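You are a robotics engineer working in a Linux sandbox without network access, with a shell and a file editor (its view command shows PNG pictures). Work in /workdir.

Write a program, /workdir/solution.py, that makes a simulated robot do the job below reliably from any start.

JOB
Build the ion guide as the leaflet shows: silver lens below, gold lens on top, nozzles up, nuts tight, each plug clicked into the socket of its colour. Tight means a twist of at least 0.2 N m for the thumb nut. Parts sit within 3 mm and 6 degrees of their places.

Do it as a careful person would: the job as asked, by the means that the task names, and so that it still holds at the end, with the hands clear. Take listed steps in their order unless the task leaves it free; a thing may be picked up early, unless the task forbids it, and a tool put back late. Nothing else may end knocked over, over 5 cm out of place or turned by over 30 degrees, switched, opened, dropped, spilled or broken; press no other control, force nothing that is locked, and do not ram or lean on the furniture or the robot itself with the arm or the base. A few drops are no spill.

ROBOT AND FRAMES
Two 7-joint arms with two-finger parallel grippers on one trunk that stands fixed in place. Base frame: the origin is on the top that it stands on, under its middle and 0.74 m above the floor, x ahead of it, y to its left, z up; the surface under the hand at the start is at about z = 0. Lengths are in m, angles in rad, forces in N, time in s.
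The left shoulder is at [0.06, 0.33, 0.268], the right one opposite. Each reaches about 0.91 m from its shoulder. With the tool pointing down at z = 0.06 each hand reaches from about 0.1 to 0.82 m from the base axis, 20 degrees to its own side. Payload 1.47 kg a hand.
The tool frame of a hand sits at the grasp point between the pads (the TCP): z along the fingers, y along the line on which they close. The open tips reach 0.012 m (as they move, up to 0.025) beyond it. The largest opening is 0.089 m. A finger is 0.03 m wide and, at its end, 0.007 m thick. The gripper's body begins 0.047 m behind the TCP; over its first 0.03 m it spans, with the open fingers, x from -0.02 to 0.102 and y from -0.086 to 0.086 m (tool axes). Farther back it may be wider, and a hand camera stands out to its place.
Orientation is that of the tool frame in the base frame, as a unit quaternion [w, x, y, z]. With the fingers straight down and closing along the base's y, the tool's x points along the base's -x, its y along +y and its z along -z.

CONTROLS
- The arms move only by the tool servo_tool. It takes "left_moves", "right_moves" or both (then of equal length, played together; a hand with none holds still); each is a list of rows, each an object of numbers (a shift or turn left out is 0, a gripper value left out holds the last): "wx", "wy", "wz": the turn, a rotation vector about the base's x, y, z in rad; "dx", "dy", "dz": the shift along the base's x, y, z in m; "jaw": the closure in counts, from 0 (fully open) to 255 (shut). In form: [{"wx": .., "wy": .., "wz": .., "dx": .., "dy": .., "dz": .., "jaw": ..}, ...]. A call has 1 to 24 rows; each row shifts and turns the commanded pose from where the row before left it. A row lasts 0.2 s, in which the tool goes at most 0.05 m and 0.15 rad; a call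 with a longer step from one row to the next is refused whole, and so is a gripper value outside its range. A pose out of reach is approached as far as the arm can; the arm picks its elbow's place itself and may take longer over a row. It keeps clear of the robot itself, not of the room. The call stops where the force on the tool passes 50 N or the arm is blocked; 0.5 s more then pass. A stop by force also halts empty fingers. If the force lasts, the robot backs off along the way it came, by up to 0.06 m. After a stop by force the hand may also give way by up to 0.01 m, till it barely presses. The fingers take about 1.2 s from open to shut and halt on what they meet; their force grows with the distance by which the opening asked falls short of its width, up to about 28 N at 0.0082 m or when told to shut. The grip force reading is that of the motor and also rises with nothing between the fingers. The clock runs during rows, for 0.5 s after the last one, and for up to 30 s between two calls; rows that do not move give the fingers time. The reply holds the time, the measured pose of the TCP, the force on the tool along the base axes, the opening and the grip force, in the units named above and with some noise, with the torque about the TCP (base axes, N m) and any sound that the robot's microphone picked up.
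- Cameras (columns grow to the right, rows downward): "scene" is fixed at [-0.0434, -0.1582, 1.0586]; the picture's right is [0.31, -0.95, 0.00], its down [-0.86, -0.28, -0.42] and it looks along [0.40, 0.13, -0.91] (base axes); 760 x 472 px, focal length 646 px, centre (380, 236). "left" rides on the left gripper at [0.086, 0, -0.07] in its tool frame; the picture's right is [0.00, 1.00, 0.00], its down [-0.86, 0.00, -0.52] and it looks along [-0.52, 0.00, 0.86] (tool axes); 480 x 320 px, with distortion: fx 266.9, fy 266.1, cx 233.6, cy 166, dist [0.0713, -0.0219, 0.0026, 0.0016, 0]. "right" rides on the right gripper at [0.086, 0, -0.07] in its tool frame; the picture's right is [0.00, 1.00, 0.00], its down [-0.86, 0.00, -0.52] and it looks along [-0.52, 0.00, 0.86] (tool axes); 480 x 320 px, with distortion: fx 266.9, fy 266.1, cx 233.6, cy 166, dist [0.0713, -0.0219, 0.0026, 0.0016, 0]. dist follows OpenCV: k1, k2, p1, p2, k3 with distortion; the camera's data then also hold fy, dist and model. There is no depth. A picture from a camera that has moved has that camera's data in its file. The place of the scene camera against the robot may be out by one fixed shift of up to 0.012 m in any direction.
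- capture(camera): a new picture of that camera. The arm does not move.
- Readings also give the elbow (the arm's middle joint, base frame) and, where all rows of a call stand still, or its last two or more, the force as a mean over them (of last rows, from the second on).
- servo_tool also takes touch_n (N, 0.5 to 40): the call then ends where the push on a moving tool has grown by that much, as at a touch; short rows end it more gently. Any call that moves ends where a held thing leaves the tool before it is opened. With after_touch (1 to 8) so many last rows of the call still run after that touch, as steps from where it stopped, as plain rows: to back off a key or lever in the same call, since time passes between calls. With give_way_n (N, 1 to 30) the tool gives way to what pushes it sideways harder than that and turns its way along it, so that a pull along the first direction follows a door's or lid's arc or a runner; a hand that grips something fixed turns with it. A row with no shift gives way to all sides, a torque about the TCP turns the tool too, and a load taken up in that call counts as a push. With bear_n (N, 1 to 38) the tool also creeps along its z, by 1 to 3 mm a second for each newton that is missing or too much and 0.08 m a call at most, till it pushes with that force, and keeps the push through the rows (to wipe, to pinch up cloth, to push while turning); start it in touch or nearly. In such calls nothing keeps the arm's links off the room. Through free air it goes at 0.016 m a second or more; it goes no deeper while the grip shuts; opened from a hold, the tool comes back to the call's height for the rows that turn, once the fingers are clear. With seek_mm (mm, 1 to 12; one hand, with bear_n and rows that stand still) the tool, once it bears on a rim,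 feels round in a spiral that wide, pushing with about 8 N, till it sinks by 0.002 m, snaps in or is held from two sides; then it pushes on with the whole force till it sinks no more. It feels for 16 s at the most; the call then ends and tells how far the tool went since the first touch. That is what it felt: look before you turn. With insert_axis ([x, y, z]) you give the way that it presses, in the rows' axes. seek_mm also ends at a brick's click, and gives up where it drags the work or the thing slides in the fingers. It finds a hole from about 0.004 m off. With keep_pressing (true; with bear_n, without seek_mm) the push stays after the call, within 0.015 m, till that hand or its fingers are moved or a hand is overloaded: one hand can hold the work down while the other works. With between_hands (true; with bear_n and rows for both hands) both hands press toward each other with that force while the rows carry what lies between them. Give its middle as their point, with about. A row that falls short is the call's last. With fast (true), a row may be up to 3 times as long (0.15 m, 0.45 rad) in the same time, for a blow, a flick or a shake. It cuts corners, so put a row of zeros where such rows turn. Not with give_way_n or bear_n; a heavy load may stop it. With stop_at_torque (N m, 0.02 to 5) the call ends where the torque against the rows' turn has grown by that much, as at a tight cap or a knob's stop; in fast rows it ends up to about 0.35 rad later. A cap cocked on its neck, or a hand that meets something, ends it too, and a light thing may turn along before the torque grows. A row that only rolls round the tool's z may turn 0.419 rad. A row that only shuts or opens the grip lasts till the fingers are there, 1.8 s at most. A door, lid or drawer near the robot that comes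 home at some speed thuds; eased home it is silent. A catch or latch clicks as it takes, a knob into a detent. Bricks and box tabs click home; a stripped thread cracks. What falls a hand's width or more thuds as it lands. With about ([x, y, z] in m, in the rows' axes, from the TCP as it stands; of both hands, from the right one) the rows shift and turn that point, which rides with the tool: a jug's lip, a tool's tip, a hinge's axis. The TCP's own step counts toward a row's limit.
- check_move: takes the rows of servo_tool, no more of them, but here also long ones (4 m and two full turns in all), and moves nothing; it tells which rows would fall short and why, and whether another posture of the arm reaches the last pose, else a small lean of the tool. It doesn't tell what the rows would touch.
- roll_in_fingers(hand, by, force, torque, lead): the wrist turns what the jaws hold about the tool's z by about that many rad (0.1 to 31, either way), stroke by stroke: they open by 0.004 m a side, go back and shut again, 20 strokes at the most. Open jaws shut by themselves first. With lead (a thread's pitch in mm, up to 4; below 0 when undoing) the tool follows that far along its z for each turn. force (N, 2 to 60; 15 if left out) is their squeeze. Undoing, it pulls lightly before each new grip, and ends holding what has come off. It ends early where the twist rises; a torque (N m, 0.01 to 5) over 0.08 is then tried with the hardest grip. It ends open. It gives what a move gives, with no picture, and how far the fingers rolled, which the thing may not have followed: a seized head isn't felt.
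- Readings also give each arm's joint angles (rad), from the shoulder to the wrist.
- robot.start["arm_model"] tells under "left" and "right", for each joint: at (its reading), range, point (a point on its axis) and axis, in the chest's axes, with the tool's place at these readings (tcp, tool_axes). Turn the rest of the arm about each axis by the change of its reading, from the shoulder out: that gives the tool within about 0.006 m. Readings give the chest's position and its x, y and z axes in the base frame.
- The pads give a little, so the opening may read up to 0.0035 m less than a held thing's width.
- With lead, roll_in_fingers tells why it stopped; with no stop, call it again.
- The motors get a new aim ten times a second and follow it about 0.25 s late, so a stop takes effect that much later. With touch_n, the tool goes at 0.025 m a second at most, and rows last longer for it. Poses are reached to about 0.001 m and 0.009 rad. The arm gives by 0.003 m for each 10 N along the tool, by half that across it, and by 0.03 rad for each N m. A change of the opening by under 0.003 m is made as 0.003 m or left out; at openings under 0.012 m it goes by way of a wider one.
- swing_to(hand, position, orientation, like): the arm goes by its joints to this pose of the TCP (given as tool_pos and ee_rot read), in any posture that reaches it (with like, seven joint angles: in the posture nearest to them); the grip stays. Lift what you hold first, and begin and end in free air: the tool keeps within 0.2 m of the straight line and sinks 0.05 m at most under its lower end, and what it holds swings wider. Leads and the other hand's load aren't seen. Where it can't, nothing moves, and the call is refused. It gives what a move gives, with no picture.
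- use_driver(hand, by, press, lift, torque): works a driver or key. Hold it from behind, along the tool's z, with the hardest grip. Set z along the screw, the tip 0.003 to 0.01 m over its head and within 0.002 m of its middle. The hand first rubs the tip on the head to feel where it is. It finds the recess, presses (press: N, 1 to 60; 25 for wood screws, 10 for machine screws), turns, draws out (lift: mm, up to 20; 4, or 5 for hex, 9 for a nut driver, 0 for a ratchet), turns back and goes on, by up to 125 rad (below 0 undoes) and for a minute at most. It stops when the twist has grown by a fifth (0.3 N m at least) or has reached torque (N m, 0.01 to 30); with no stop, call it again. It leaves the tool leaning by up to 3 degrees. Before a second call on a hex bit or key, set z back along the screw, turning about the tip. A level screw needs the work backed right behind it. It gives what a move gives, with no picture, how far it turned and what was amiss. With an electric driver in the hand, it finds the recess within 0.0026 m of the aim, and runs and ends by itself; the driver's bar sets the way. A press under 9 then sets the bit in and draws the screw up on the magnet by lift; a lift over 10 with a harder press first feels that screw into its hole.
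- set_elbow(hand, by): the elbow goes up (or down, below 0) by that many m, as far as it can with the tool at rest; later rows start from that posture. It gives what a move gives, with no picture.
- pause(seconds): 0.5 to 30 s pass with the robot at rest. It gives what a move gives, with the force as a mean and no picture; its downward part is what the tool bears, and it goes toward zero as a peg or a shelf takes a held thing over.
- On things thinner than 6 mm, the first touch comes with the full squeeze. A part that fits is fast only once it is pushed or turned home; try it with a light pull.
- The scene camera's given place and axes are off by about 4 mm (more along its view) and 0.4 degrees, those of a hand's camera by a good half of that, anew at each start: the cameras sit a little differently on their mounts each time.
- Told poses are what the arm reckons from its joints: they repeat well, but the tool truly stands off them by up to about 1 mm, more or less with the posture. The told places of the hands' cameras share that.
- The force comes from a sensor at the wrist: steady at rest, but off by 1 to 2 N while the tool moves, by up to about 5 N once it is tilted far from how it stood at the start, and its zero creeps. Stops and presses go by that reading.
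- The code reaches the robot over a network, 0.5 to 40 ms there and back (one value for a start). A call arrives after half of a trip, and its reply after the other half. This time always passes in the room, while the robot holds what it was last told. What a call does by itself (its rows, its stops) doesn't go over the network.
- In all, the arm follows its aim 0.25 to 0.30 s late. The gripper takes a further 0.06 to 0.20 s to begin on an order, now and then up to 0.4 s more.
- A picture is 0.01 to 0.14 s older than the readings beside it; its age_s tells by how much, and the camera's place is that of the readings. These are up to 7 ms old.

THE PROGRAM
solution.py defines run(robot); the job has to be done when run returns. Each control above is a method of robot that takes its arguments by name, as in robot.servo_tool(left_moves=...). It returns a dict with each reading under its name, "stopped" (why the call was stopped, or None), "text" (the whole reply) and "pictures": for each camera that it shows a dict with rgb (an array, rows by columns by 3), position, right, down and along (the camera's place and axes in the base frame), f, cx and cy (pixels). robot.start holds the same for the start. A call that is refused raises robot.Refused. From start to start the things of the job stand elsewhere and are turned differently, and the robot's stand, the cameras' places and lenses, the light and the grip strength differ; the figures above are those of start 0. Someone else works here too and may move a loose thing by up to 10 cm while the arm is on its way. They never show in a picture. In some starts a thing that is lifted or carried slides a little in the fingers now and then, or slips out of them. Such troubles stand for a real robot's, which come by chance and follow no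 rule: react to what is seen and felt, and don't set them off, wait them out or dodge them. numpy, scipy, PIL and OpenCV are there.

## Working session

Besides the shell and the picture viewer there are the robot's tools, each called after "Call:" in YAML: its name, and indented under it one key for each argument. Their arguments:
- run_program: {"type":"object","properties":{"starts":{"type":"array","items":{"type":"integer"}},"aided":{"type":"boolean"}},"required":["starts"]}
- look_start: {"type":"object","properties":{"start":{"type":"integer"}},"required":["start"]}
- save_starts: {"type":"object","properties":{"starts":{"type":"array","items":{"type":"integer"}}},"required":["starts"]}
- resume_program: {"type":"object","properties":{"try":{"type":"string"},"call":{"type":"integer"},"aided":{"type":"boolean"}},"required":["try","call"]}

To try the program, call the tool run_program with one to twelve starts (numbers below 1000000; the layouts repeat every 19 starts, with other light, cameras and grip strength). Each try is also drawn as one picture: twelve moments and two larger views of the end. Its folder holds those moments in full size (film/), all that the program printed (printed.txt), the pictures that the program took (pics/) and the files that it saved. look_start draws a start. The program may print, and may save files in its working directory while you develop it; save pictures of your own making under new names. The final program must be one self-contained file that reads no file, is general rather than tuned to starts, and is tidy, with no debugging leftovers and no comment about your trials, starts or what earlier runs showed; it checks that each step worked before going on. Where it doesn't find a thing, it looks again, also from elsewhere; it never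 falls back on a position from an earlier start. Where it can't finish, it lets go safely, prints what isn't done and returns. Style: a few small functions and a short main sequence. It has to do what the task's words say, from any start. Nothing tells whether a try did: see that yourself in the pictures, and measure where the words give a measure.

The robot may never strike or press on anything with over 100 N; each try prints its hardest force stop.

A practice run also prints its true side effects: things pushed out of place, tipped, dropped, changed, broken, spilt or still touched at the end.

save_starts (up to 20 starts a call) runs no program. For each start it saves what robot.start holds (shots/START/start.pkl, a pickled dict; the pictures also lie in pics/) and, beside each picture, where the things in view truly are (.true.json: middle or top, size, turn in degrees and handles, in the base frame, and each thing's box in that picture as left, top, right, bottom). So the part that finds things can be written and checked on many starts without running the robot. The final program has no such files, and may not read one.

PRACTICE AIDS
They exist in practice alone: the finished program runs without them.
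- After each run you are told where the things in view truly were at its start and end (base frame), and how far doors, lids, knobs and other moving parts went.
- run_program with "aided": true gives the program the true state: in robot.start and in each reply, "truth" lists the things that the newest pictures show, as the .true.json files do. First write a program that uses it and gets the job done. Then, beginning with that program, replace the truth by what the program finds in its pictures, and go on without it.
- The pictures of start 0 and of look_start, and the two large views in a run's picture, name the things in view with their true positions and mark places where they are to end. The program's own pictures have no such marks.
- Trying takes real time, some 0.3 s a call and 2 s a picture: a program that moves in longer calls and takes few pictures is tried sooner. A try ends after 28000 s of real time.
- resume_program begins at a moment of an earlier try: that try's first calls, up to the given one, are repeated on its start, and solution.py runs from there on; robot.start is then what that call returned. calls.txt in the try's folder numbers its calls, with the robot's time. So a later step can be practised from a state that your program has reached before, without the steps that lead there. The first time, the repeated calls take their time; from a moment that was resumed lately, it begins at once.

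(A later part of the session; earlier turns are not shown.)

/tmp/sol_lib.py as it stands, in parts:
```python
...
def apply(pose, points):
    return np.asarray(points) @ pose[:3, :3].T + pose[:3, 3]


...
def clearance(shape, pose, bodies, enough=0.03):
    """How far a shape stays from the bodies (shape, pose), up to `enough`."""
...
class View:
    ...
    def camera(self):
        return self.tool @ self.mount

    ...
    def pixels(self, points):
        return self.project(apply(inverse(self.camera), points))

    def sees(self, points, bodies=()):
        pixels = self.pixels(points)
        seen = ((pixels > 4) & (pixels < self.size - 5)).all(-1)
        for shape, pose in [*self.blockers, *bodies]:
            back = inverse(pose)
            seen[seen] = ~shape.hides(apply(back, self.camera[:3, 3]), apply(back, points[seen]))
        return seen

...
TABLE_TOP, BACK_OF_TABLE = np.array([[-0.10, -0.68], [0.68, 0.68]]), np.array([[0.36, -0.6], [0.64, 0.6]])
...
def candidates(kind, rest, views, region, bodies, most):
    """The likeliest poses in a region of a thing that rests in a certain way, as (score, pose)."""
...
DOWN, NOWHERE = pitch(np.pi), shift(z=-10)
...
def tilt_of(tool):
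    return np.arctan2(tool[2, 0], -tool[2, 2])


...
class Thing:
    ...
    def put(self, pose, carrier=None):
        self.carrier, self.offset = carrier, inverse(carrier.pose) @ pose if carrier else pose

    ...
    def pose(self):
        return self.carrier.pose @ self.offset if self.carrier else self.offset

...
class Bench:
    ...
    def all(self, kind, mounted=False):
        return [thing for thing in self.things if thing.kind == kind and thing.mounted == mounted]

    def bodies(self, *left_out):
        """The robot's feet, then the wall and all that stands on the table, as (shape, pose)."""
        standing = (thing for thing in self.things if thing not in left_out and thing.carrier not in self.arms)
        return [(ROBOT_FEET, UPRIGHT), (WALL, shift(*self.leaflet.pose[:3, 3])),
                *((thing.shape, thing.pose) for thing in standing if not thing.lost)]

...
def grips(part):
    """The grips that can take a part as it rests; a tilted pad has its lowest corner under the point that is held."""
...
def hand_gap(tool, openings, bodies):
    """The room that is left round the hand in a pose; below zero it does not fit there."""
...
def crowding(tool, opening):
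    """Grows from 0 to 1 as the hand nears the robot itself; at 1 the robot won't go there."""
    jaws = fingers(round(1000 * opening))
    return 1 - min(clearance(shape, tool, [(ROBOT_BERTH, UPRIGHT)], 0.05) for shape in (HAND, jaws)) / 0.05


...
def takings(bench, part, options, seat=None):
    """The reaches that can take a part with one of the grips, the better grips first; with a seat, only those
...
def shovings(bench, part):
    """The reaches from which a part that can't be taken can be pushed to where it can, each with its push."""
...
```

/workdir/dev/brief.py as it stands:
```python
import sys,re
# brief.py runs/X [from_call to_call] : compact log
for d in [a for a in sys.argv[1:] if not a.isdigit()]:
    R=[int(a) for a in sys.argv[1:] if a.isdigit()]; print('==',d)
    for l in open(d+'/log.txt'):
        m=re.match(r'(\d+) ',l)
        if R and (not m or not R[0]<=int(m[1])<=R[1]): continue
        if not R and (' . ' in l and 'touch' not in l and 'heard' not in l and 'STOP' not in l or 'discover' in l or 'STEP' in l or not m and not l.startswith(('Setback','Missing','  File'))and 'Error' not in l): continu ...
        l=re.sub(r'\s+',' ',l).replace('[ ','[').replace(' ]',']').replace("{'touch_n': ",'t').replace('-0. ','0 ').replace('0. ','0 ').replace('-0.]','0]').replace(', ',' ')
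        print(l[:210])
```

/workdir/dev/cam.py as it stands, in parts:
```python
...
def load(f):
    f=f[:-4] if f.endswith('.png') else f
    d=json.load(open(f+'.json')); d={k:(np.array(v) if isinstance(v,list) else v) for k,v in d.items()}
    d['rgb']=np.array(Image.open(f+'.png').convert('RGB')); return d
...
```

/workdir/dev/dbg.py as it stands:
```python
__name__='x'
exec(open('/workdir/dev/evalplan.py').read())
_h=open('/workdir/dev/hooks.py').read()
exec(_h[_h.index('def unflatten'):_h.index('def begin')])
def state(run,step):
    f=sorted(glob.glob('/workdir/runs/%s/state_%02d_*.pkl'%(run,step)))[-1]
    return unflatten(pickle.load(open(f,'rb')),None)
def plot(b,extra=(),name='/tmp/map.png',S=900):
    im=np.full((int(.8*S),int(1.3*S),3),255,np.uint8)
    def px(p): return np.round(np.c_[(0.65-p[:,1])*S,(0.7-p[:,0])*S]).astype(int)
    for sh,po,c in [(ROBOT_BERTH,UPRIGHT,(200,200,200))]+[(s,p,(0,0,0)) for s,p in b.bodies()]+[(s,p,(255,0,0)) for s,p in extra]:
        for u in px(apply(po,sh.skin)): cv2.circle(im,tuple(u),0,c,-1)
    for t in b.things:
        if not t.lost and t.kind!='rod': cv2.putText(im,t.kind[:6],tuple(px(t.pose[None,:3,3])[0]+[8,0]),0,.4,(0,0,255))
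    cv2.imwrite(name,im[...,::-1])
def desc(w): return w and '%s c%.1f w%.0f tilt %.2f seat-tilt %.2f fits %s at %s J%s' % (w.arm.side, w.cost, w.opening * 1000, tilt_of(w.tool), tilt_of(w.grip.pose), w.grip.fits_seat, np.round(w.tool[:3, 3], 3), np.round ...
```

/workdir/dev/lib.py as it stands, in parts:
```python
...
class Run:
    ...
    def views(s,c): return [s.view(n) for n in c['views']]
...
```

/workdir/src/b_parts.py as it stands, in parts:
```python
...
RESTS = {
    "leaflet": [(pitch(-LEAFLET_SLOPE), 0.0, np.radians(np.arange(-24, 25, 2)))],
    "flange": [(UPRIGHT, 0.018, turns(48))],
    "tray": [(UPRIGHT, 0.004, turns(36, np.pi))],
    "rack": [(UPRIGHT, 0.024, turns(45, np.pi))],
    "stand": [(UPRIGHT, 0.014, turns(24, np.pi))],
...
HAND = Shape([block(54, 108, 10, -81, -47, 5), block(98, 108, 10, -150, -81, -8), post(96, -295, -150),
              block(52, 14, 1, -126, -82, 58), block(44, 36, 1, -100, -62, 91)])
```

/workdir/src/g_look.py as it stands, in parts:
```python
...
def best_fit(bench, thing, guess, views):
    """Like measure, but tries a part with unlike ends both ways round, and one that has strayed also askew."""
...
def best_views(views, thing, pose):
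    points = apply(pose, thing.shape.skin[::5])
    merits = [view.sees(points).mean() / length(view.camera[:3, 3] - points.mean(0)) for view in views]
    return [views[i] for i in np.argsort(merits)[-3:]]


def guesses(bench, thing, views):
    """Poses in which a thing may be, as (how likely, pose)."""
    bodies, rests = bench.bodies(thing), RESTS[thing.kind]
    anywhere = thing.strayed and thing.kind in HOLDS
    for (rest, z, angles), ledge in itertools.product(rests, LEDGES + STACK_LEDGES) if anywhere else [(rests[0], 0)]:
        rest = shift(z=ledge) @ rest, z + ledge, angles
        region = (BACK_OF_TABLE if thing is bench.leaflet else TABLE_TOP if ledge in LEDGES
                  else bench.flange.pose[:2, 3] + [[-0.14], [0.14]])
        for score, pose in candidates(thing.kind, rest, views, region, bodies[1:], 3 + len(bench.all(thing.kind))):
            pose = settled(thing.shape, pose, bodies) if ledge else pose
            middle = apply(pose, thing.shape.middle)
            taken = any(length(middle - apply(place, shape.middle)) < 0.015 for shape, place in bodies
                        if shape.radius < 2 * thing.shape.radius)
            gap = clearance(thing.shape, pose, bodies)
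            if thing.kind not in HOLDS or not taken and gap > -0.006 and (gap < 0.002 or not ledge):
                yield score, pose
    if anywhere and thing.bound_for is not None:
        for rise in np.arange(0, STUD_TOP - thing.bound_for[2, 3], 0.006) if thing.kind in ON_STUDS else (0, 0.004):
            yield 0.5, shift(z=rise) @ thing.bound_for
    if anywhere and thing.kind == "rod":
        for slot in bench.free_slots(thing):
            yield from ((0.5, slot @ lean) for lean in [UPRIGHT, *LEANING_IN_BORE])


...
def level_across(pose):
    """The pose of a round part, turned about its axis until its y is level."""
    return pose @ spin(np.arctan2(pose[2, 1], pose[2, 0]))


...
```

```bash
cd /workdir && cat > /tmp/t.py <<'E'
exec(open('/workdir/dev/dbg.py').read())
R=Run('029_start132')
c=[c for c in R.calls if c['name']=='locate'][0]
V=R.views(c); P=np.array([[0.132,-0.351,0.007]])
ims=[]
for v in V:
    px=v.pixels(P)[0]; print(v.side,np.round(px),v.sees(P),np.round(v.camera[:3,3],2),[t['centre'] for t in v.truth if 'red' in t['name']])
    if (px>0).all() and (px<v.size).all():
        im=cv2.resize(v.rgb.astype(np.uint8),None,fx=1.5,fy=1.5); cv2.circle(im,tuple((px*1.5).astype(int)),25,(255,0,255),1); ims.append(im)
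while len(ims)%2: ims.append(0*ims[0])
cv2.imwrite('/tmp/a.png',np.vstack([np.hstack(ims[i:i+2]) for i in range(0,len(ims),2)])[...,::-1])
E
python /tmp/t.py; grep -h "left the tool" runs/02[3-9]_*/log.txt | wc -l; for d in runs/02[3-9]_*; do grep -A400 "left the tool" $d/log.txt | grep -E "left the tool|LOCATE" | cut -c1-150 | sed "s|^|$(basename $d) |" ; done | sed 's/F \[.*STOP.*//; s/ \+/ /g' | head -90
```

```text
left [ 31. 372.] [False] [0.01 0.63 0.4 ] [[0.132, -0.351, 0.007]]
left [220. 549.] [False] [0.37 0.62 0.42] [[0.132, -0.351, 0.007]]
left [421. 555.] [False] [0.53 0.32 0.43] [[0.132, -0.351, 0.007]]
left [472. 365.] [False] [0.48 0.04 0.43] [[0.132, -0.351, 0.007]]
left [531. 214.] [False] [0.37 0.18 0.41] [[0.132, -0.351, 0.007]]
left [ 682. -161.] [False] [0.22 0.09 0.4 ] [[0.132, -0.351, 0.007]]
left [382. 310.] [False] [0.27 0.15 0.41] [[0.132, -0.351, 0.007]]
left [317. 371.] [False] [0.35 0.49 0.4 ] [[0.132, -0.351, 0.007]]
right [279. 205.] [ True] [ 0.01 -0.63  0.41] [[0.132, -0.351, 0.007]]
right [333. 283.] [False] [ 0.37 -0.62  0.42] [[0.132, -0.351, 0.007]]
right [388. 328.] [False] [ 0.52 -0.32  0.43] [[0.132, -0.351, 0.007]]
right [429. 345.] [False] [ 0.48 -0.05  0.43] []
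right [347. 181.] [ True] [ 0.37 -0.18  0.41] [[0.132, -0.351, 0.007]]
right [351. 147.] [ True] [ 0.22 -0.09  0.4 ] [[0.132, -0.351, 0.007]]
right [405.  43.] [ True] [ 0.26 -0.16  0.42] [[0.132, -0.351, 0.007]]
right [303. 175.] [ True] [ 0.35 -0.49  0.41] [[0.132, -0.351, 0.007]]
15
023_start57 205 274 . servo l [ 0. 0. 248.3] -> [344.7 220.2 177.1] 
023_start57 256 326 LOCATE silver lens 2.9s [0.345 0.22 0.021] axis [-0. -0. 1.] err [ 1.4 -0.8 0.1] tilt 0 yaw -98.0
023_start57 501 629 LOCATE rod 6.4s [ 0.387 -0.182 0.061] axis [-0.05 0.51 0.86] err [ 2.3 -23.3 4. ] tilt 0 yaw -84.0
023_start60 543 671 . servo l [ 40. 2. -63.4] -> [346.2 32. 223.1] 
023_start60 594 724 LOCATE yoke 2.8s [0.472 0.041 0.005] axis [-0. -0. 1.] err [-0.2 -0.4 0.1] tilt 180 yaw -94.0
026_start64 321 490 . servo r [ 0. 0. 256.1] -> [ 378.4 -197.3 255.6] 
026_start64 373 544 LOCATE rod 7.0s [ 0.378 -0.197 0.057] axis [0. 0. 1.] err [-0.8 -0.2 0.4] tilt 0 yaw -98.0
026_start65 289 412 . servo l [ 0. 0. 261.1] -> [141.6 -98.6 251.1] 
026_start65 340 465 LOCATE yoke 2.1s [ 0.142 -0.102 0.005] axis [0. 0. 1.] err [-0.5 -0.8 0.1] tilt 0 yaw 171.0
026_start65 628 791 LOCATE spacer 5.1s [0.254 0.134 0.006] axis [0. 0. 1.] err [-0.1 0.4 -0. ] tilt 0 yaw -96.0
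026_start70 282 384 . servo l [ 10.5 38.6 -65.4] -> [220.9 103.3 266.3] 
026_start70 333 433 LOCATE silver lens 10.3s [0.219 0.094 0.173] axis [ 0.17 -0.1 0.98] err [-0.2 0.7 0.5] tilt 12 yaw 164.0
027_start84 228 333 . servo r [ -2.5 -14.4 257.9] -> [ 92.5 -76.4 109. ] 
027_start84 280 390 LOCATE yoke 2.6s [ 0.095 -0.056 0.005] axis [ 0. -0. 1.] err [-0.2 -0.8 -0.1] tilt 0 yaw 77.0
027_start84 341 482 LOCATE yoke 2.5s [ 0.079 -0.129 0.005] axis [-0. 0. 1.] err [-0.7 -0.7 0.1] tilt 0 yaw 78.0
028_start109 225 363 . swing l -> [258.3 542.9 314.2] F [0.4, 0.1, 0.9] Tz 0.0 w 0.0 stopped (left hand): the held thing left the tool {'heard': 'thud', 'sto
028_start109 274 412 LOCATE spacer 12.1s [0.131 0.454 0.008] axis [-0.51 -0.86 0. ] err [-0.6 -0. 0.5] tilt 90 yaw -34.0
028_start109 546 838 LOCATE rod 10.1s [0.379 0.354 0.011] axis [-0.18 -0.98 0.07] err [-24.5 262.5 -19.2] tilt 120 yaw -120.0
028_start109 596 903 LOCATE rod 10.0s [0.658 0.506 0.008] axis [-0. -1. -0.] err [255.1 413.8 -22. ] tilt 120 yaw -120.0
028_start109 655 1014 LOCATE rod 9.0s [0.373 0.321 0.011] axis [-0.17 -0.98 -0.06] err [-30.4 229.1 -19.4] tilt 120 yaw -120.0
028_start113 204 306 . swing l -> [340.4 -81.9 287.5] F [-1.4, -2.3, -2.8] Tz 0.16 w 0.0 stopped (left hand): the held thing left the tool {'heard': 'thud, t
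028_start113 253 357 LOCATE spacer 12.0s [ 0.356 -0.082 0.021] axis [ 0.02 -0. 1. ] err [-0.8 0.1 -2.9] tilt 0 yaw 77.0
028_start113 303 437 LOCATE spacer 11.7s [ 0.357 -0.083 0.021] axis [-0.03 0. 1. ] err [ 3.3 -290.6 15.2] tilt 0 yaw 113.0
028_start96 629 959 . servo l [ 0. 0. 248.1] -> [409.8 185.5 270.8] 
028_start96 680 1011 LOCATE leaflet 0.6s [ 0.598 -0.076 0.131] axis [-0.81 0.05 0.58] 
028_start96 680 1011 LOCATE gold lens 4.5s [0.486 0.183 0.006] axis [0. 0. 1.] err [-0.5 -0. 0. ] tilt 0 yaw -106.0
029_start114 298 509 . servo r [ 0. 0. 261.2] -> [179.4 43. 186.5] 
029_start114 350 563 LOCATE yoke 4.2s [0.18 0.042 0.005] axis [ 0. -0. 1.] err [ 0. -0.2 -0. ] tilt 0 yaw -92.0
029_start114 574 877 . swing r -> [210.3 70.3 291.7] F [4.8, -2.9, 2.3] Tz 0.14 w 0.0 stopped (right hand): the held thing left the tool {'heard': 'thud', '
029_start114 624 929 LOCATE spacer 10.1s [0.181 0.088 0.006] axis [ 0. -0. 1.] err [-0.5 0.2 -0. ] tilt 0 yaw -117.0
029_start117 465 722 . servo l [ 0. 0. 261.3] -> [ 200.2 -119.7 197.1] 
029_start117 516 777 LOCATE yoke 4.2s [ 0.201 -0.121 0.005] axis [ 0. -0. 1.] err [0.7 0.4 0.2] tilt 0 yaw -154.0
029_start120 191 284 . servo l [ 0. 0. 248.1] -> [344.7 282.1 282.4] 
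029_start120 242 337 LOCATE silver lens 10.2s [ 0.133 -0.136 0.017] axis [ 0.03 -0.01 1. ] err [ -92.1 -418.2 10.5] tilt 180 yaw -94.0
029_start120 251 372 . servo r [0 0 0] 255 -> [ 134.8 -135.9 37.6] 
029_start120 303 427 LOCATE yoke 1.4s [ 0.114 -0.144 0.005] axis [0. 0. 1.] err [-0.6 -0.1 -0. ] tilt 0 yaw 119.0
029_start120 303 427 LOCATE silver lens 9.3s [0.074 0.121 0.016] axis [-0.01 -0. 1. ] err [-150.9 -161. 10.4] tilt 180 yaw -94.0
029_start120 364 527 LOCATE yoke 1.2s [0.123 0.151 0.005] axis [0. 0. 1.] err [-0.4 0.7 -0. ] tilt 0 yaw -61.0
029_start120 364 527 LOCATE silver lens 8.6s [0.225 0.282 0.014] axis [ 0.04 -0. 1. ] err [-0. 0.1 8.5] tilt 180 yaw -94.0
029_start120 428 645 LOCATE silver lens 7.5s [0.22 0.216 0.014] axis [ 0.05 -0.01 1. ] err [0.6 0.4 8.3] tilt 180 yaw -95.0
029_start120 511 753 LOCATE silver lens 14.1s [ 0.114 -0.144 0.012] axis [0.02 0.01 1. ] err [-143.5 -225.8 -12.2] tilt 180 yaw 146.0
029_start132 117 162 . swing r -> [ 263.3 -252.3 313.3] F [0.5, 0.9, -0.8] Tz 0.06 w 0.0 stopped (right hand): the held thing left the tool {'heard': 'thud,
029_start132 167 213 LOCATE red plug 11.1s [ 0.318 -0.163 0.028] axis [-0.06 -0. 1. ] err [186. 188.5 21.4] tilt 90 yaw -50.0
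029_start132 224 291 LOCATE red plug 15.3s [ 0.319 -0.161 0.029] axis [0.03 0.1 0.99] err [187. 189.8 21.6] tilt 90 yaw -50.0
029_start132 281 379 LOCATE red plug 14.4s [ 0.319 -0.163 0.028] axis [ 0.06 -0.09 0.99] err [186.9 187.8 20.5] tilt 90 yaw -50.0grep: runs/025_start73/log.txt: No such file or directory
```

View /tmp/a.png

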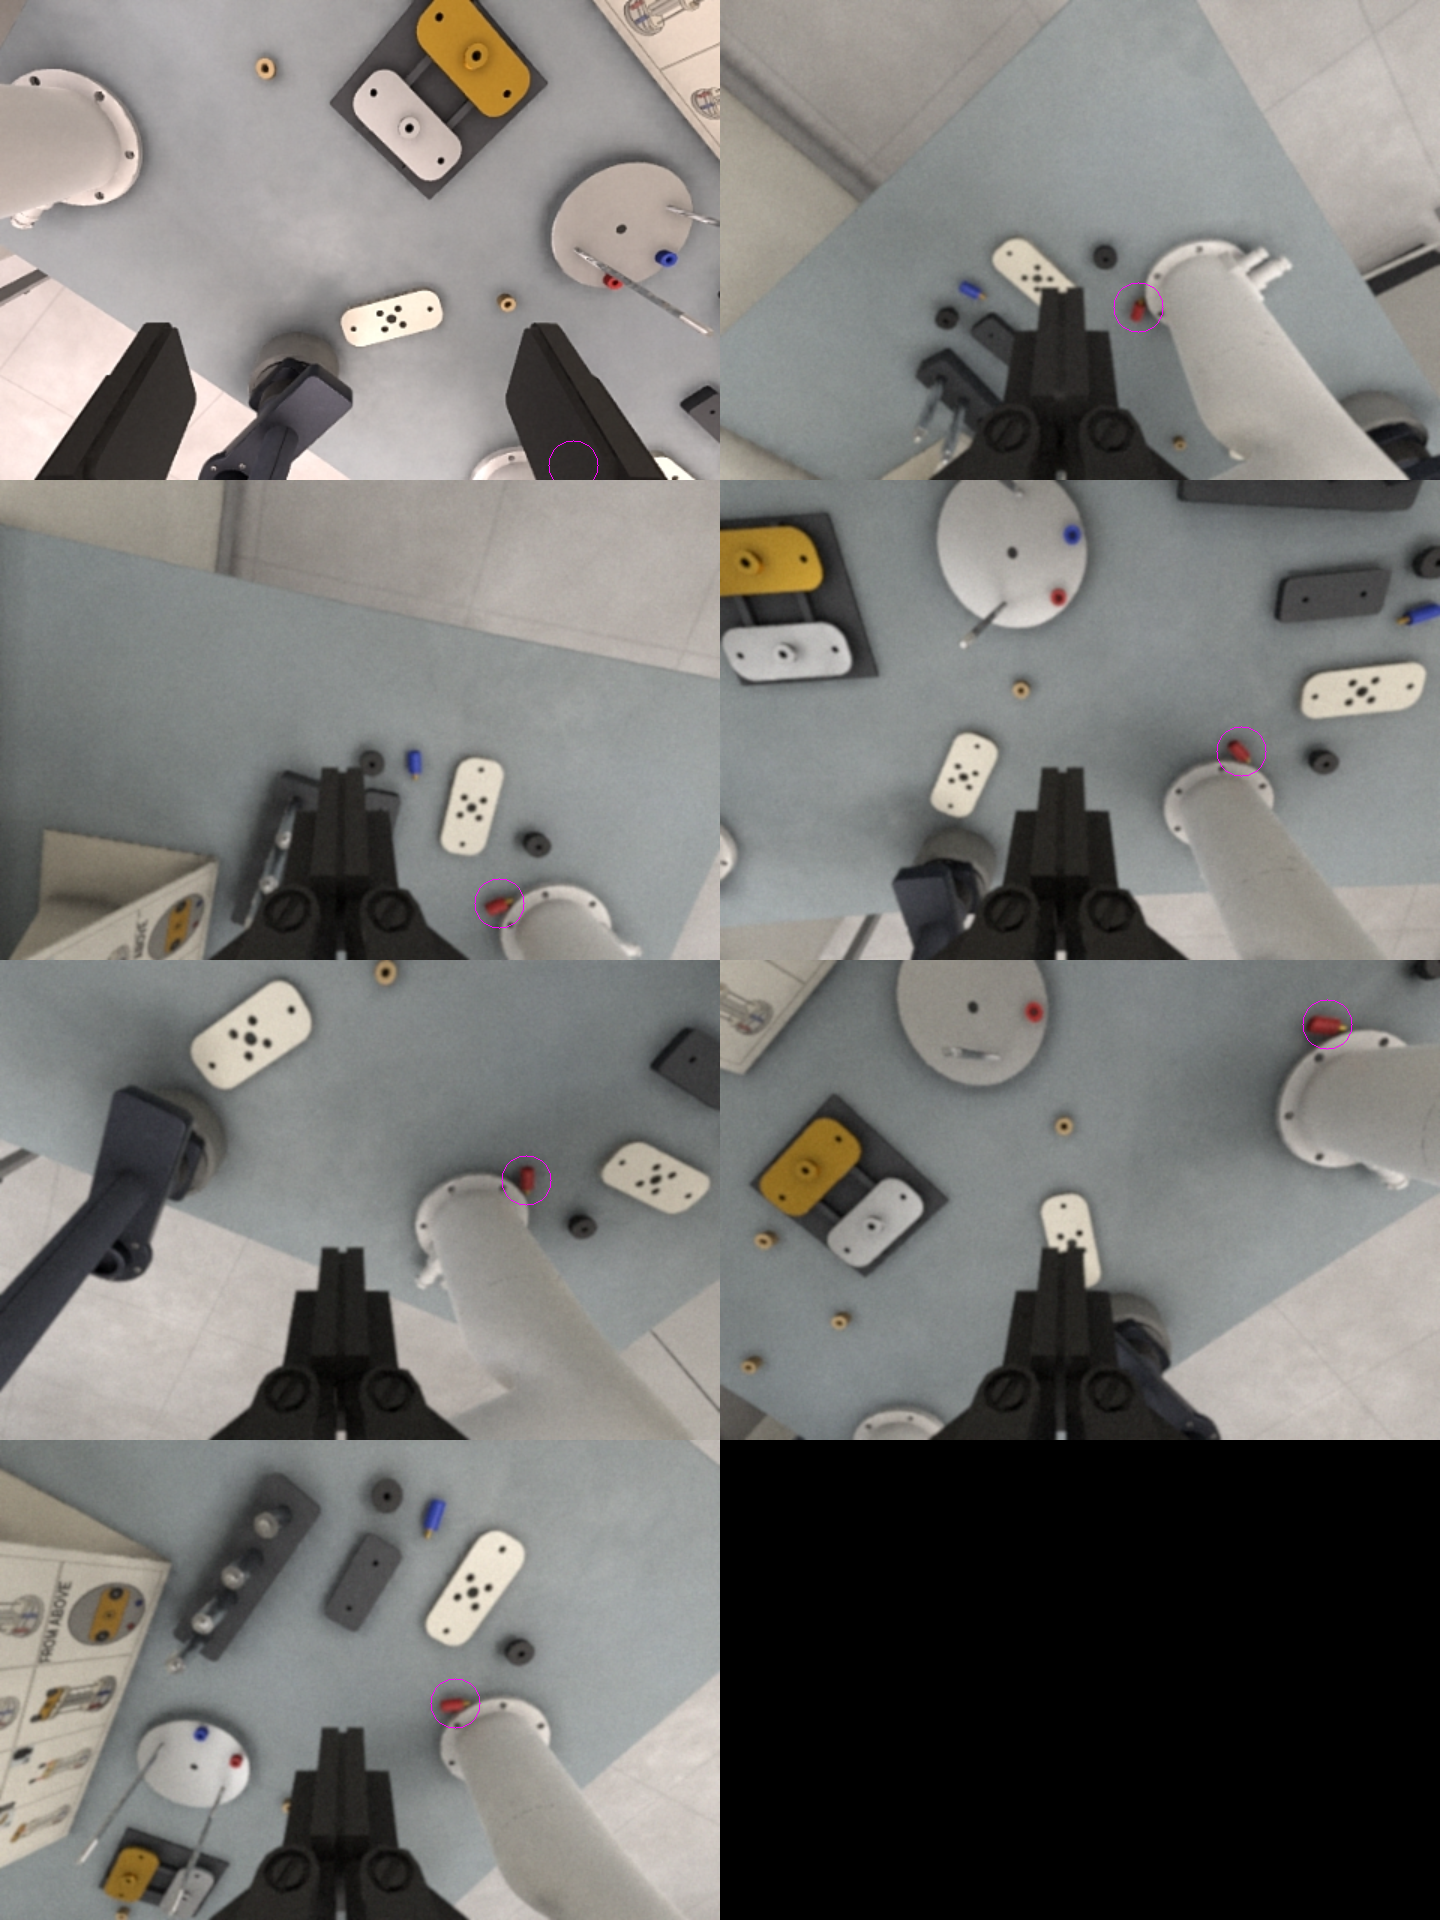

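```bash
cd /workdir && cat >> dev/dbg.py <<'E'
def bench_of(c, run, step):
    b=state(run,step); me=None
    for t,(k,p,o,is_me,m) in zip(b.things,c['things']):
        if p is not None: t.put(p)
        t.mounted=m
        if is_me: me=t
    return b,me
def step_at(run,n):
    return max(int(f.split('_')[-2]) for f in glob.glob('/workdir/runs/%s/state_*.pkl'%run) if int(f.split('_')[-1][:4])<=n)
def locate_case(run,k):
    R=Run(run); c=[c for c in R.calls if c['name']=='locate'][k]
    b,me=bench_of(c,run,step_at(run,c['n'])); me.strayed=True; me.put(NOWHERE); me.bound_for=c['bound_for']
    return b,me,R.views(c)
def show_guesses(b,me,V,n=8):
    out=[]
    for s,g in guesses(b,me,V):
        p,q=best_fit(b,me,g,best_views(V,me,g)); out.append((np.sqrt(s*q),s,q,apply(p,me.shape.middle),p[:3,2]))
    for o in sorted(out,key=lambda o:-o[0])[:n]: print('%.2f s%.2f q%.2f'%o[:3],np.round(o[3],3),np.round(o[4],2))
E
cat > /tmp/t.py <<'E'
exec(open('/workdir/dev/dbg.py').read())
b,me,V=locate_case('029_start132',0); show_guesses(b,me,V)
for s,p in candidates('red plug',RESTS['red plug'][0],V,TABLE_TOP,b.bodies(me)[1:],4): print(s,apply(p,me.shape.middle),clearance(me.shape,p,b.bodies(me)))
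b,me,V=locate_case('029_start120',0); show_guesses(b,me,V)
E
python /tmp/t.py
```

```text
0.53 s0.50 q0.56 [ 0.318 -0.163  0.028] [-0.06 -0.    1.  ]
0.42 s0.50 q0.35 [ 0.322 -0.163  0.036] [-0.08  0.03 -1.  ]
0.35 s0.20 q0.60 [ 0.132 -0.35   0.007] [ 0.79  0.62 -0.  ]
0.34 s0.16 q0.74 [ 0.32  -0.162  0.026] [ 0.11 -0.05  0.99]
0.15 s0.07 q0.34 [ 0.322 -0.163  0.044] [-0.07  0.03 -1.  ]
0.13 s0.12 q0.15 [ 0.318 -0.163  0.035] [ 0.79  0.61 -0.  ]
0.11 s0.04 q0.28 [ 0.14  -0.343  0.016] [-0.09  0.05  0.99]
0.07 s0.14 q0.04 [ 0.318 -0.167  0.018] [0.52 0.85 0.  ]
0.2027893215417862 [ 0.1306 -0.3514  0.007 ] 0.0013390834915633087
0.03495315834879875 [ 0.1418 -0.3395  0.007 ] 0.003702272847815949
0.027291452512145042 [ 0.1299 -0.3394  0.007 ] -0.004370660787323597
0.015822038054466248 [ 0.1227 -0.3554  0.007 ] -0.004047542927576581
0.56 s0.40 q0.79 [ 0.133 -0.136  0.017] [ 0.03 -0.01  1.  ]
0.56 s0.45 q0.71 [0.225 0.282 0.014] [ 0.03 -0.01  1.  ]
0.56 s0.43 q0.73 [0.074 0.122 0.016] [0.01 0.   1.  ]
0.53 s0.39 q0.72 [0.225 0.283 0.014] [ 0.03 -0.    1.  ]
0.24 s0.20 q0.29 [0.221 0.236 0.009] [ 0.03 -0.18  0.98]
0.24 s0.23 q0.25 [0.063 0.164 0.021] [-0. -0.  1.]
0.21 s0.22 q0.19 [0.285 0.279 0.006] [0. 0. 1.]
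0.13 s0.13 q0.13 [0.304 0.059 0.05 ] [0. 0. 1.]
```

```bash
cd /workdir && python dev/brief.py runs/029_start117 640 662 | cut -c1-200; python dev/brief.py runs/029_start128 165 185 | cut -c1-200; python dev/brief.py runs/029_start128 651 775 | grep -v "swing\|pause" | cut -c1-220 | head -50
```

```text
== runs/029_start117
640 968 . servo l [0 0 105.1] -> [304.5 28.8 282.1] F [0.1 -0.3 -0.3] Tz 0.01 w 0.0584 
641 970 . servo l [3.8 -59.6 -2.] -> [309.3 -31.5 279.6] F [-0.1 0.0 -0.4] Tz 0.01 w 0.0584 
643 971 measure flange q 0.86 moved [-0.5 -0.2 -0.3] [0.001 0 0.006] err [-0.4 -1. -0.3] tilt 0 yaw -86.0 
643 971 measure gold lens q 0.90 moved [0.1 0.1 1.] [-0.001 0 -0.009] err [-0.3 -0.9 0.7] tilt 0 yaw -87.0 
643 971 STEP 14 install nut 
643 971 PICK nut left c2.7 w41 tilt 0.00 at [0.335 -0.092 0.031] J[0.9 0.1 0.1 1.8 0 1.3 1.3] 
644 976 . swing l -> [335.4 -92.5 294.7] F [-0.1 0.0 -0.3] Tz 0.01 w 0.0584 
645 977 . servo l [0 0 0] 137 -> [335.3 -92.4 294.7] F [0.1 -0.4 -0.1] Tz 0.01 w 0.0416 
647 979 . servo l [0 0 -213.2] -> [335.5 -94.1 90.3] F [0.1 -1.8 1.1] Tz 0.05 w 0.0416 STOP the force on the tool passed its limit at 50 N (the readings are from after the stop) {'stops so far': '1 th
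647 979 RECOVER Blocked('the left hand did not get through') 
648 981 . servo l [0 0 203.7] -> [335.3 -93.7 293.8] F [0.2 -0.2 -0.5] Tz 0.02 w 0.0416 {'stops so far': '1 the hardest at 50 N'} 
648 981 PICK nut left c2.7 w41 tilt -0.00 at [0.335 -0.092 0.031] J[1.1 0.1 -0.1 1.8 0 1.3 -1.9] 
649 987 . swing l -> [334.7 -92.5 294.3] F [0.0 -0.2 -0.1] Tz 0.01 w 0.0416 {'stops so far': '1 the hardest at 50 N'} 
650 988 . servo l [0 0 0] 137 -> [334.7 -92.5 294.3] F [0.1 -0.3 -0.5] Tz 0.01 w 0.0416 {'stops so far': '1 the hardest at 50 N'} 
652 990 . servo l [0 0 -213.2] -> [335.1 -94. 82.8] F [1.5 -5.1 1.8] Tz 0.02 w 0.0412 {'stops so far': '1 the hardest at 50 N'} 
654 991 measure nut q 0.87 moved [0.3 0.2 0.] [0 0 0] err [0 0.3 0.] tilt 0 yaw -124.0 
655 992 . servo l [0.3 0.2 -25.] -> [334.9 -91.5 55.6] F [-0.2 -0.3 -0.6] Tz 0.02 w 0.0416 {'stops so far': '1 the hardest at 50 N'} 
656 994 . servo l [0 0 -25.] t7} -> [335.3 -92. 31.7] F [0.0 -0.4 0.1] Tz 0.02 w 0.0416 {'stops so far': '1 the hardest at 50 N'} 
657 995 . servo l [0 0 0] 255 -> [335.2 -92. 31.7] F [-0.1 -0.2 0.0] Tz 0.02 w 0.0265 {'stops so far': '1 the hardest at 50 N'} 
658 997 . servo l [0 0 263.2] -> [334.9 -91.6 293.7] F [-0.4 0.2 -0.2] Tz 0.01 w 0.026 {'stops so far': '1 the hardest at 50 N'} 
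658 997 MOUNT nut left c1.7 w35 tilt -0.00 at [0.301 0.073 0.197] J[0.8 -0.4 0 2.3 0 1.3 0.1] 
659 1000 . swing l -> [301.5 73. 294.2] F [0.0 -0.6 -0.3] Tz 0.01 w 0.026 {'stops so far': '1 the hardest at 50 N'} 
661 1001 . servo l [26.2 30.2 -65.2] -> [328. 103.2 229.1] F [0.0 -0.1 -0.4] Tz 0.02 w 0.026 {'stops so far': '1 the hardest at 50 N'} 
== runs/029_start128
167 264 . servo r [-78.3 -16.3 -0.1] -> [340.7 60.8 227.3] F [0.2 0.6 -0.3] Tz 0.0 w 0.0139 
169 266 held blue plug q 0.78 moved [0 0 0.] [0 0.002 0] err [-0.6 0.1 -0.4] tilt 1 yaw -77.0 
169 266 measure flange q 0.77 moved [0.2 1. -1.3] [0.002 0 0.01] err [-0.1 0.4 -1.3] tilt 0 yaw 12.0 
170 267 . servo r [39.2 8.2 0.] -> [380.3 69.2 227.2] F [0.1 0.5 -0.3] Tz -0.01 w 0.0139 
171 268 . servo r [1. 1. -163.9] -> [381.5 69.8 62.7] F [0.3 -0.4 -0.9] Tz 0.0 w 0.0139 
173 269 held blue plug q 0.76 moved [0.1 0 -0.1] [0 0.002 0] err [-0.6 -0.4 -0.4] tilt 0 yaw -77.0 
174 270 . servo r [0 0.1 -4.] -> [381.4 70.1 60.] F [0.4 0.3 -0.6] Tz 0.02 w 0.0139 
175 272 . servo r [0 0 -10.] t6} -> [380.9 69.8 54.8] F [0.0 0.3 -0.2] Tz -0.02 w 0.0139 STOP touch {'stopped in row 6 (right hand)': "the force on the tool changed by as much as was asked; the comman
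176 272 . servo r [0 0 5.] -> [381.2 69.9 59.9] F [0.0 0.5 -0.5] Tz -0.02 w 0.0139 
177 273 . servo r [-0.2 1. -0.2] -> [381.1 71.5 59.8] F [-0.1 0.5 -0.4] Tz -0.03 w 0.0139 
178 275 . servo r [0 0 -10.] t6} -> [381.2 70.9 55.9] F [0.2 -0.4 -0.1] Tz 0.0 w 0.0139 STOP touch {'stopped in row 5 (right hand)': "the force on the tool changed by as much as was asked; the command
179 278 . servo r [0 0 0] {'bear_n': 28 'seek_mm': 3 'insert_axis': [0 0 -1]} -> [382.3 68.6 44.9] F [-0.2 0.0 3.0] Tz -0.02 w 0.0139 STOP it sank and bears again or is held from two sides {'the right
180 280 . servo r [0 0 -12.3] t28} -> [382. 68.7 44.4] F [-0.1 0.4 2.5] Tz -0.01 w 0.0139 STOP touch {'stopped in row 7 (right hand)': "the force on the tool changed by as much as was asked; the comma
181 282 . servo r [0 0 -11.8] t38} -> [382.7 68.8 44.] F [-6.5 -6.4 26.6] Tz 0.16 w 0.0139 
181 282 RECOVER Setback('the blue plug does not click in') 
182 284 . servo r [0 0 258.] -> [381.5 67.8 289.5] F [-0.1 0.9 -0.6] Tz -0.01 w 0.0139 
182 284 SET_DOWN blue plug right c4.7 w22 tilt 0.80 at [0.148 -0.12 0.029] J[0.1 -0.5 0.4 2.3 0.5 2. -2.7] 
183 303 . swing r -> [148.5 -120.1 302.2] F [-0.2 0.1 -0.1] Tz -0.02 w 0.0139 
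185 305 . servo r [0 0 -222.6] -> [147.9 -120 80.1] F [0.1 -0.3 0.0] Tz -0.06 w 0.0139 
== runs/029_start128
651 1005 measure flange q 0.90 moved [0.6 0.4 0.1] [0 0 -0.003] err [1.6 0.8 0.1] tilt 0 yaw 11.0 
651 1005 measure nut q 0.87 moved [0 -0.1 0.4] [0 -0.001 0.] err [1.7 0.3 0.5] tilt 0 yaw 122.0 
651 1005 STEP 16 tighten 
651 1005 PICK nut left c1.7 w41 tilt -0.00 at [0.298 0.125 0.197] J[0.7 -0.6 0 2.4 0 1.3 0.1] 
653 1007 . servo l [0 0 0] 137 -> [298.7 125.4 293.8] F [-0.2 0.6 -0.3] Tz 0.0 w 0.0415 
655 1008 . servo l [0 0 -47.1] -> [298.5 125.4 247.] F [-0.5 0.4 -0.5] Tz 0.0 w 0.0415 
657 1010 measure nut q 0.87 moved [-1.3 -1. 0] [0 0 0.] err [0.1 0.3 0.1] tilt 0 yaw 41.0 
658 1010 . servo l [-1.3 -1. -25.] -> [297.7 124.2 222.3] F [-0.7 0.6 -0.4] Tz 0.01 w 0.0415 
659 1012 . servo l [0 0 -25.] t7} -> [297.5 124.7 197.3] F [-0.8 0.7 -0.3] Tz 0.0 w 0.0415 
660 1078 . roll_ l {'by': 20 'lead': 1.0 'torque': 0.35} -> [297. 125.2 192.3] F [-0.7 0.5 -0.7] Tz 0.01 w 0.0391 {'fingers rolled': 19.548 'strokes': 7} 
661 1139 . roll_ l {'by': np.float64(14.92252476217679) 'lead': 1.0 'torque': 0.35} -> [296. 125.9 189.] F [-0.6 0.5 -0.4] Tz 0.01 w 0.0388 {'fingers rolled': 14.923 'strokes': 6} 
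662 1140 . servo l [0 0 105.] -> [295.5 126.5 294.5] F [-0.6 0.7 -0.3] Tz 0.0 w 0.0391 
663 1141 . servo l [-50.4 29.1 -14.] -> [245.6 155.5 279.4] F [-0.2 0.7 -0.3] Tz 0.0 w 0.0388 
665 1142 measure flange q 0.78 moved [-4. -0.3 0] [0.001 0 0.012] err [-1.5 -0.6 0] tilt 0 yaw 10.0 
665 1142 measure nut q 0.17 moved [0 0 -0.3] [0 0 0] err [-2.9 -2.7 0.2] tilt 0 yaw -136.0 
665 1142 RECOVER Missing('the nut is not where it should be') 
714 1192 LOCATE flange 1.5s [0.339 0.133 0.089] axis [0 0 1.] err [-0.7 -0.7 -0.3] tilt 0 yaw 10.0 
714 1192 PICK nut left c2.0 w41 tilt -0.00 at [0.293 0.125 0.191] J[0.8 -0.6 -0.1 2.4 0 1.3 -0.6] 
717 1200 . servo l [0 0 0] 137 -> [294. 124.8 294.1] F [-0.6 0.9 -0.6] Tz 0.01 w 0.0422 
719 1201 . servo l [0 0 -53.] -> [294.1 124.5 240.7] F [-0.6 1.0 -0.4] Tz 0.0 w 0.0422 
721 1202 measure nut q 0.77 moved [2.9 1.8 0.] [0 0 0.] err [0.4 0.5 0.2] tilt 0 yaw -136.0 
722 1203 . servo l [2.9 1.8 -25.] -> [296.7 126.9 216.2] F [-0.9 0.8 -0.3] Tz 0.01 w 0.0422 
723 1204 . servo l [0 0 -25.] t7} -> [296.9 126.8 191.1] F [-0.7 1.1 -0.3] Tz 0.0 w 0.0422 
724 1223 . roll_ l {'by': np.float64(3.166286366194321) 'lead': 1.0 'torque': 0.35} -> [296.2 126. 190.] F [-0.9 1.0 -0.4] Tz 0.0 w 0.0405 {'fingers rolled': 3.159 'strokes': 3} 
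725 1224 . servo l [0 0 104.] -> [295.6 126.8 293.6] F [-0.7 0.7 -0.9] Tz 0.01 w 0.0405 
726 1225 . servo l [10.1 -58.6 -14.] -> [305.4 67.5 280.3] F [-0.7 0.9 -0.6] Tz 0.0 w 0.0405 
728 1226 measure flange q 0.89 moved [1.5 -0.4 0] [0 0 0.01] err [0.8 -1.1 0] tilt 0 yaw 10.0 
728 1226 measure nut q 0.36 moved [-0.1 0 0.6] [0 -0.001 0.] err [1.9 -0.3 0.6] tilt 0 yaw 43.0 
728 1226 PICK nut left c1.8 w41 tilt 0.00 at [0.385 0.141 0.197] J[0.5 -0.3 0 2.2 0 1.3 -0.1] 
730 1229 . servo l [0 0 0] 137 -> [385.3 140.7 293.6] F [-0.5 0.8 -0.5] Tz 0.0 w 0.0405 
732 1230 . servo l [0 0 -47.2] -> [384.5 141.1 246.8] F [-0.4 0.9 -0.3] Tz 0.01 w 0.0405 
734 1232 measure nut q 0.90 moved [-0.5 1.2 0] [0 0 0.] err [0.6 1.1 0] tilt 0 yaw 120.0 
735 1232 . servo l [-0.5 1.2 -25.] -> [384.4 141.6 222.3] F [-0.3 0.7 -0.5] Tz 0.02 w 0.0405 
736 1234 . servo l [0 0 -25.] t7} -> [384. 141.6 196.9] F [-0.8 0.8 -0.5] Tz 0.01 w 0.0405 
737 1298 . roll_ l {'by': 20 'lead': 1.0 'torque': 0.35} -> [385. 142.1 193.7] F [-0.7 0.7 -0.3] Tz 0.0 w 0.0405 {'fingers rolled': 18.5 'strokes': 7} 
738 1360 . roll_ l {'by': np.float64(15.990857621944393) 'lead': 1.0 'torque': 0.35} -> [385.5 142. 190.4] F [-0.7 0.7 -0.4] Tz 0.0 w 0.0405 {'fingers rolled': 15.533 'strokes': 6} 
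739 1361 . servo l [0 0 103.6] -> [385.1 142.1 294.1] F [-0.7 0.5 -0.7] Tz 0.0 w 0.0405 
740 1362 . servo l [-60.7 5.4 -14.] -> [324.6 147.8 280.3] F [-0.7 0.8 -0.5] Tz 0.01 w 0.0405 
742 1363 measure flange q 0.92 moved [-0.5 0.6 0.] [0 0 0.002] err [0.3 -0.6 0.] tilt 0 yaw 10.0 
742 1363 measure nut q 0.63 moved [0 -0.2 0.8] [0.001 0 0.] err [0 1.4 1.5] tilt 0 yaw -26.0 
742 1363 PICK nut left c2.1 w41 tilt 0.00 at [0.297 0.126 0.191] J[0.6 -0.6 0.1 2.4 0 1.3 0.8] 
744 1369 . servo l [0 0 0] 137 -> [297.1 126.1 293.7] F [-0.7 0.5 -0.4] Tz 0.01 w 0.0405 
746 1370 . servo l [0 0 -53.2] -> [297.3 126. 240.8] F [-0.6 0.7 -0.5] Tz -0.01 w 0.0405 
748 1371 measure nut q 0.84 moved [-1.4 -0.1 0.] [0 0 0] err [0 0 0.] tilt 0 yaw 43.0 
749 1372 . servo l [-1.4 -0.1 -25.] -> [295.9 125.4 216.1] F [-0.3 0.5 -0.1] Tz 0.0 w 0.0405 
750 1374 . servo l [0 0 -25.] t7} -> [295.6 125.7 190.5] F [-0.8 0.8 -0.3] Tz 0.0 w 0.0405 
751 1392 . roll_ l {'by': np.float64(4.696896977062471) 'lead': 1.0 'torque': 0.35} -> [295.9 126.3 189.7] F [-0.7 0.6 -0.2] Tz 0.0 w 0.0401 it turns too hard or the strokes slip at about 0.28 N m {'fingers rol
752 1393 . servo l [0 0 104.3] -> [295.7 126.7 294.] F [-0.7 0.6 -0.6] Tz 0.0 w 0.0401 
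753 1394 . servo l [-59.9 -0.1 -14.] -> [235.7 127.3 280.4] F [-0.8 0.8 -0.2] Tz 0.0 w 0.0401 
```

```bash
cd /workdir && cat > /tmp/t.py <<'E'
exec(open('/workdir/dev/dbg.py').read())
b,me,V=locate_case('029_start132',0)
g=[p for s,p in candidates('red plug',RESTS['red plug'][0],V,TABLE_TOP,b.bodies(me)[1:],1)][0]
p,q=best_fit(b,me,g,best_views(V,me,g)); me.put(level_across(p)); print(q,me.pose)
pickle.dump(me.pose,open('/tmp/p132.pkl','wb'))
t0=time.time()
for w in takings(b,me,grips(me)): print(desc(w))
print(time.time()-t0)
for w,push in shovings(b,me): print('shove',desc(w),push[:2,3])
print(time.time()-t0)
plot(b)
E
python /tmp/t.py
```

```text
0.5986841 [[ 0.      0.6192  0.7852  0.1186]
 [ 0.     -0.7852  0.6192 -0.3601]
 [ 1.     -0.     -0.      0.007 ]
 [ 0.      0.      0.      1.    ]]
14.20125150680542
90.59738874435425
```

```bash
cd /workdir && grep "^179 " runs/029_start128/log.txt | cut -c150-700; grep -h "seek_mm" runs/02[89]*/log.txt | cut -c100-520 | head -12; cat > /tmp/t.py <<'E'
exec(open('/workdir/dev/dbg.py').read())
b=state('029_start132',0); me=b.all('red plug')[0]; me.strayed=True; me.put(pickle.load(open('/tmp/p132.pkl','rb')))
bodies=b.bodies(me)
for g in grips(me):
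    tool=me.pose@g.pose
    for sp in (0.007,0.014):
        op=g.width+sp; gap=hand_gap(tool,(g.width,op),bodies); cr=crowding(tool,op)
        if gap>-0.004 and cr<1.15: print('w',g.width,'sp',sp,'tilt %.2f'%tilt_of(tool),np.round(tool[:3,2],2),np.round(tool[:3,3],3),'gap %.4f crowd %.2f'%(gap,cr), 'hand %.3f'%clearance(HAND,tool,bodies))
plot(b)
E
python /tmp/t.py
```

```text
P it sank and bears again, or is held from two sides {'the right tool went since the first touch': [0.0007, -0.0023, -0.0107], 'stopped in row 2 (right hand)': 'it sank and bears again, or is held from two sides; the commanded pose is now the measured one'}
.   49.7] F [-0.4, 1.0, 1.3] Tz 0.04 w 0.0136 STOP it sank and bears again, or is held from two sides {'the left tool went since the first touch': [0.0014, 0.0016, -0.011], 'heard': 'snap', 'stopped in row 2 (left hand)': 'it sank and bears again, or is held from two sides; the commanded pose is now the measured one'}
.7  59.8] F [-2.8, 0.1, 1.4] Tz -0.05 w 0.0137 STOP it sank and bears again, or is held from two sides {'the right tool went since the first touch': [-0.0009, -0.0008, -0.0084], 'heard': 'snap', 'stopped in row 2 (right hand)': 'it sank and bears again, or is held from two sides; the commanded pose is now the measured one'}
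.5  44.9] F [-1.9, 0.8, 2.9] Tz -0.19 w 0.014 STOP it sank and bears again, or is held from two sides {'the right tool went since the first touch': [0.0002, -0.0015, -0.0111], 'heard': 'snap', 'stopped in row 2 (right hand)': 'it sank and bears again, or is held from two sides; the commanded pose is now the measured one'}
.9  44.1] F [-0.1, 0.5, 0.8] Tz -0.05 w 0.014 STOP it sank and bears again, or is held from two sides {'the left tool went since the first touch': [-0.0008, -0.0006, -0.0166], 'heard': 'snap', 'stopped in row 2 (left hand)': 'it sank and bears again, or is held from two sides; the commanded pose is now the measured one'}
03.5   48.7] F [-0.2, 0.3, -0.7] Tz 0.02 w 0.0136 STOP it sank and bears again, or is held from two sides {'the right tool went since the first touch': [-0.0018, 0.0005, -0.0059], 'heard': 'snap', 'stopped in row 2 (right hand)': 'it sank and bears again, or is held from two sides; the commanded pose is now the measured one'}
.9  53.7] F [6.1, 2.0, 7.1] Tz 0.08 w 0.014  {'the right tool went since the first touch': [-0.0004, -0.0002, 0.0]}
.6  45.2] F [0.7, -0.3, -0.9] Tz -0.03 w 0.0136 STOP it sank and bears again, or is held from two sides {'the left tool went since the first touch': [0.0008, 0.001, -0.0158], 'heard': 'snap', 'stopped in row 2 (left hand)': 'it sank and bears again, or is held from two sides; the commanded pose is now the measured one'}
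.8  53.8] F [5.3, -6.6, 6.4] Tz 0.04 w 0.0139  {'the right tool went since the first touch': [-0.0002, -0.0017, -0.0003]}
.6  44.9] F [-0.2, 0.0, 3.0] Tz -0.02 w 0.0139 STOP it sank and bears again, or is held from two sides {'the right tool went since the first touch': [0.0007, -0.0023, -0.0107], 'stopped in row 2 (right hand)': 'it sank and bears again, or is held from two sides; the commanded pose is now the measured one'}
w 0.014 sp 0.007 tilt 0.80 [-0.56 -0.44 -0.7 ] [ 0.146 -0.338  0.029] gap 0.0004 crowd 1.14 hand 0.005
w 0.014 sp 0.007 tilt 0.97 [-0.65 -0.51 -0.57] [ 0.15  -0.335  0.028] gap 0.0015 crowd 1.08 hand 0.023
w 0.014 sp 0.014 tilt 0.97 [-0.65 -0.51 -0.57] [ 0.15  -0.335  0.028] gap -0.0005 crowd 1.12 hand 0.023
```

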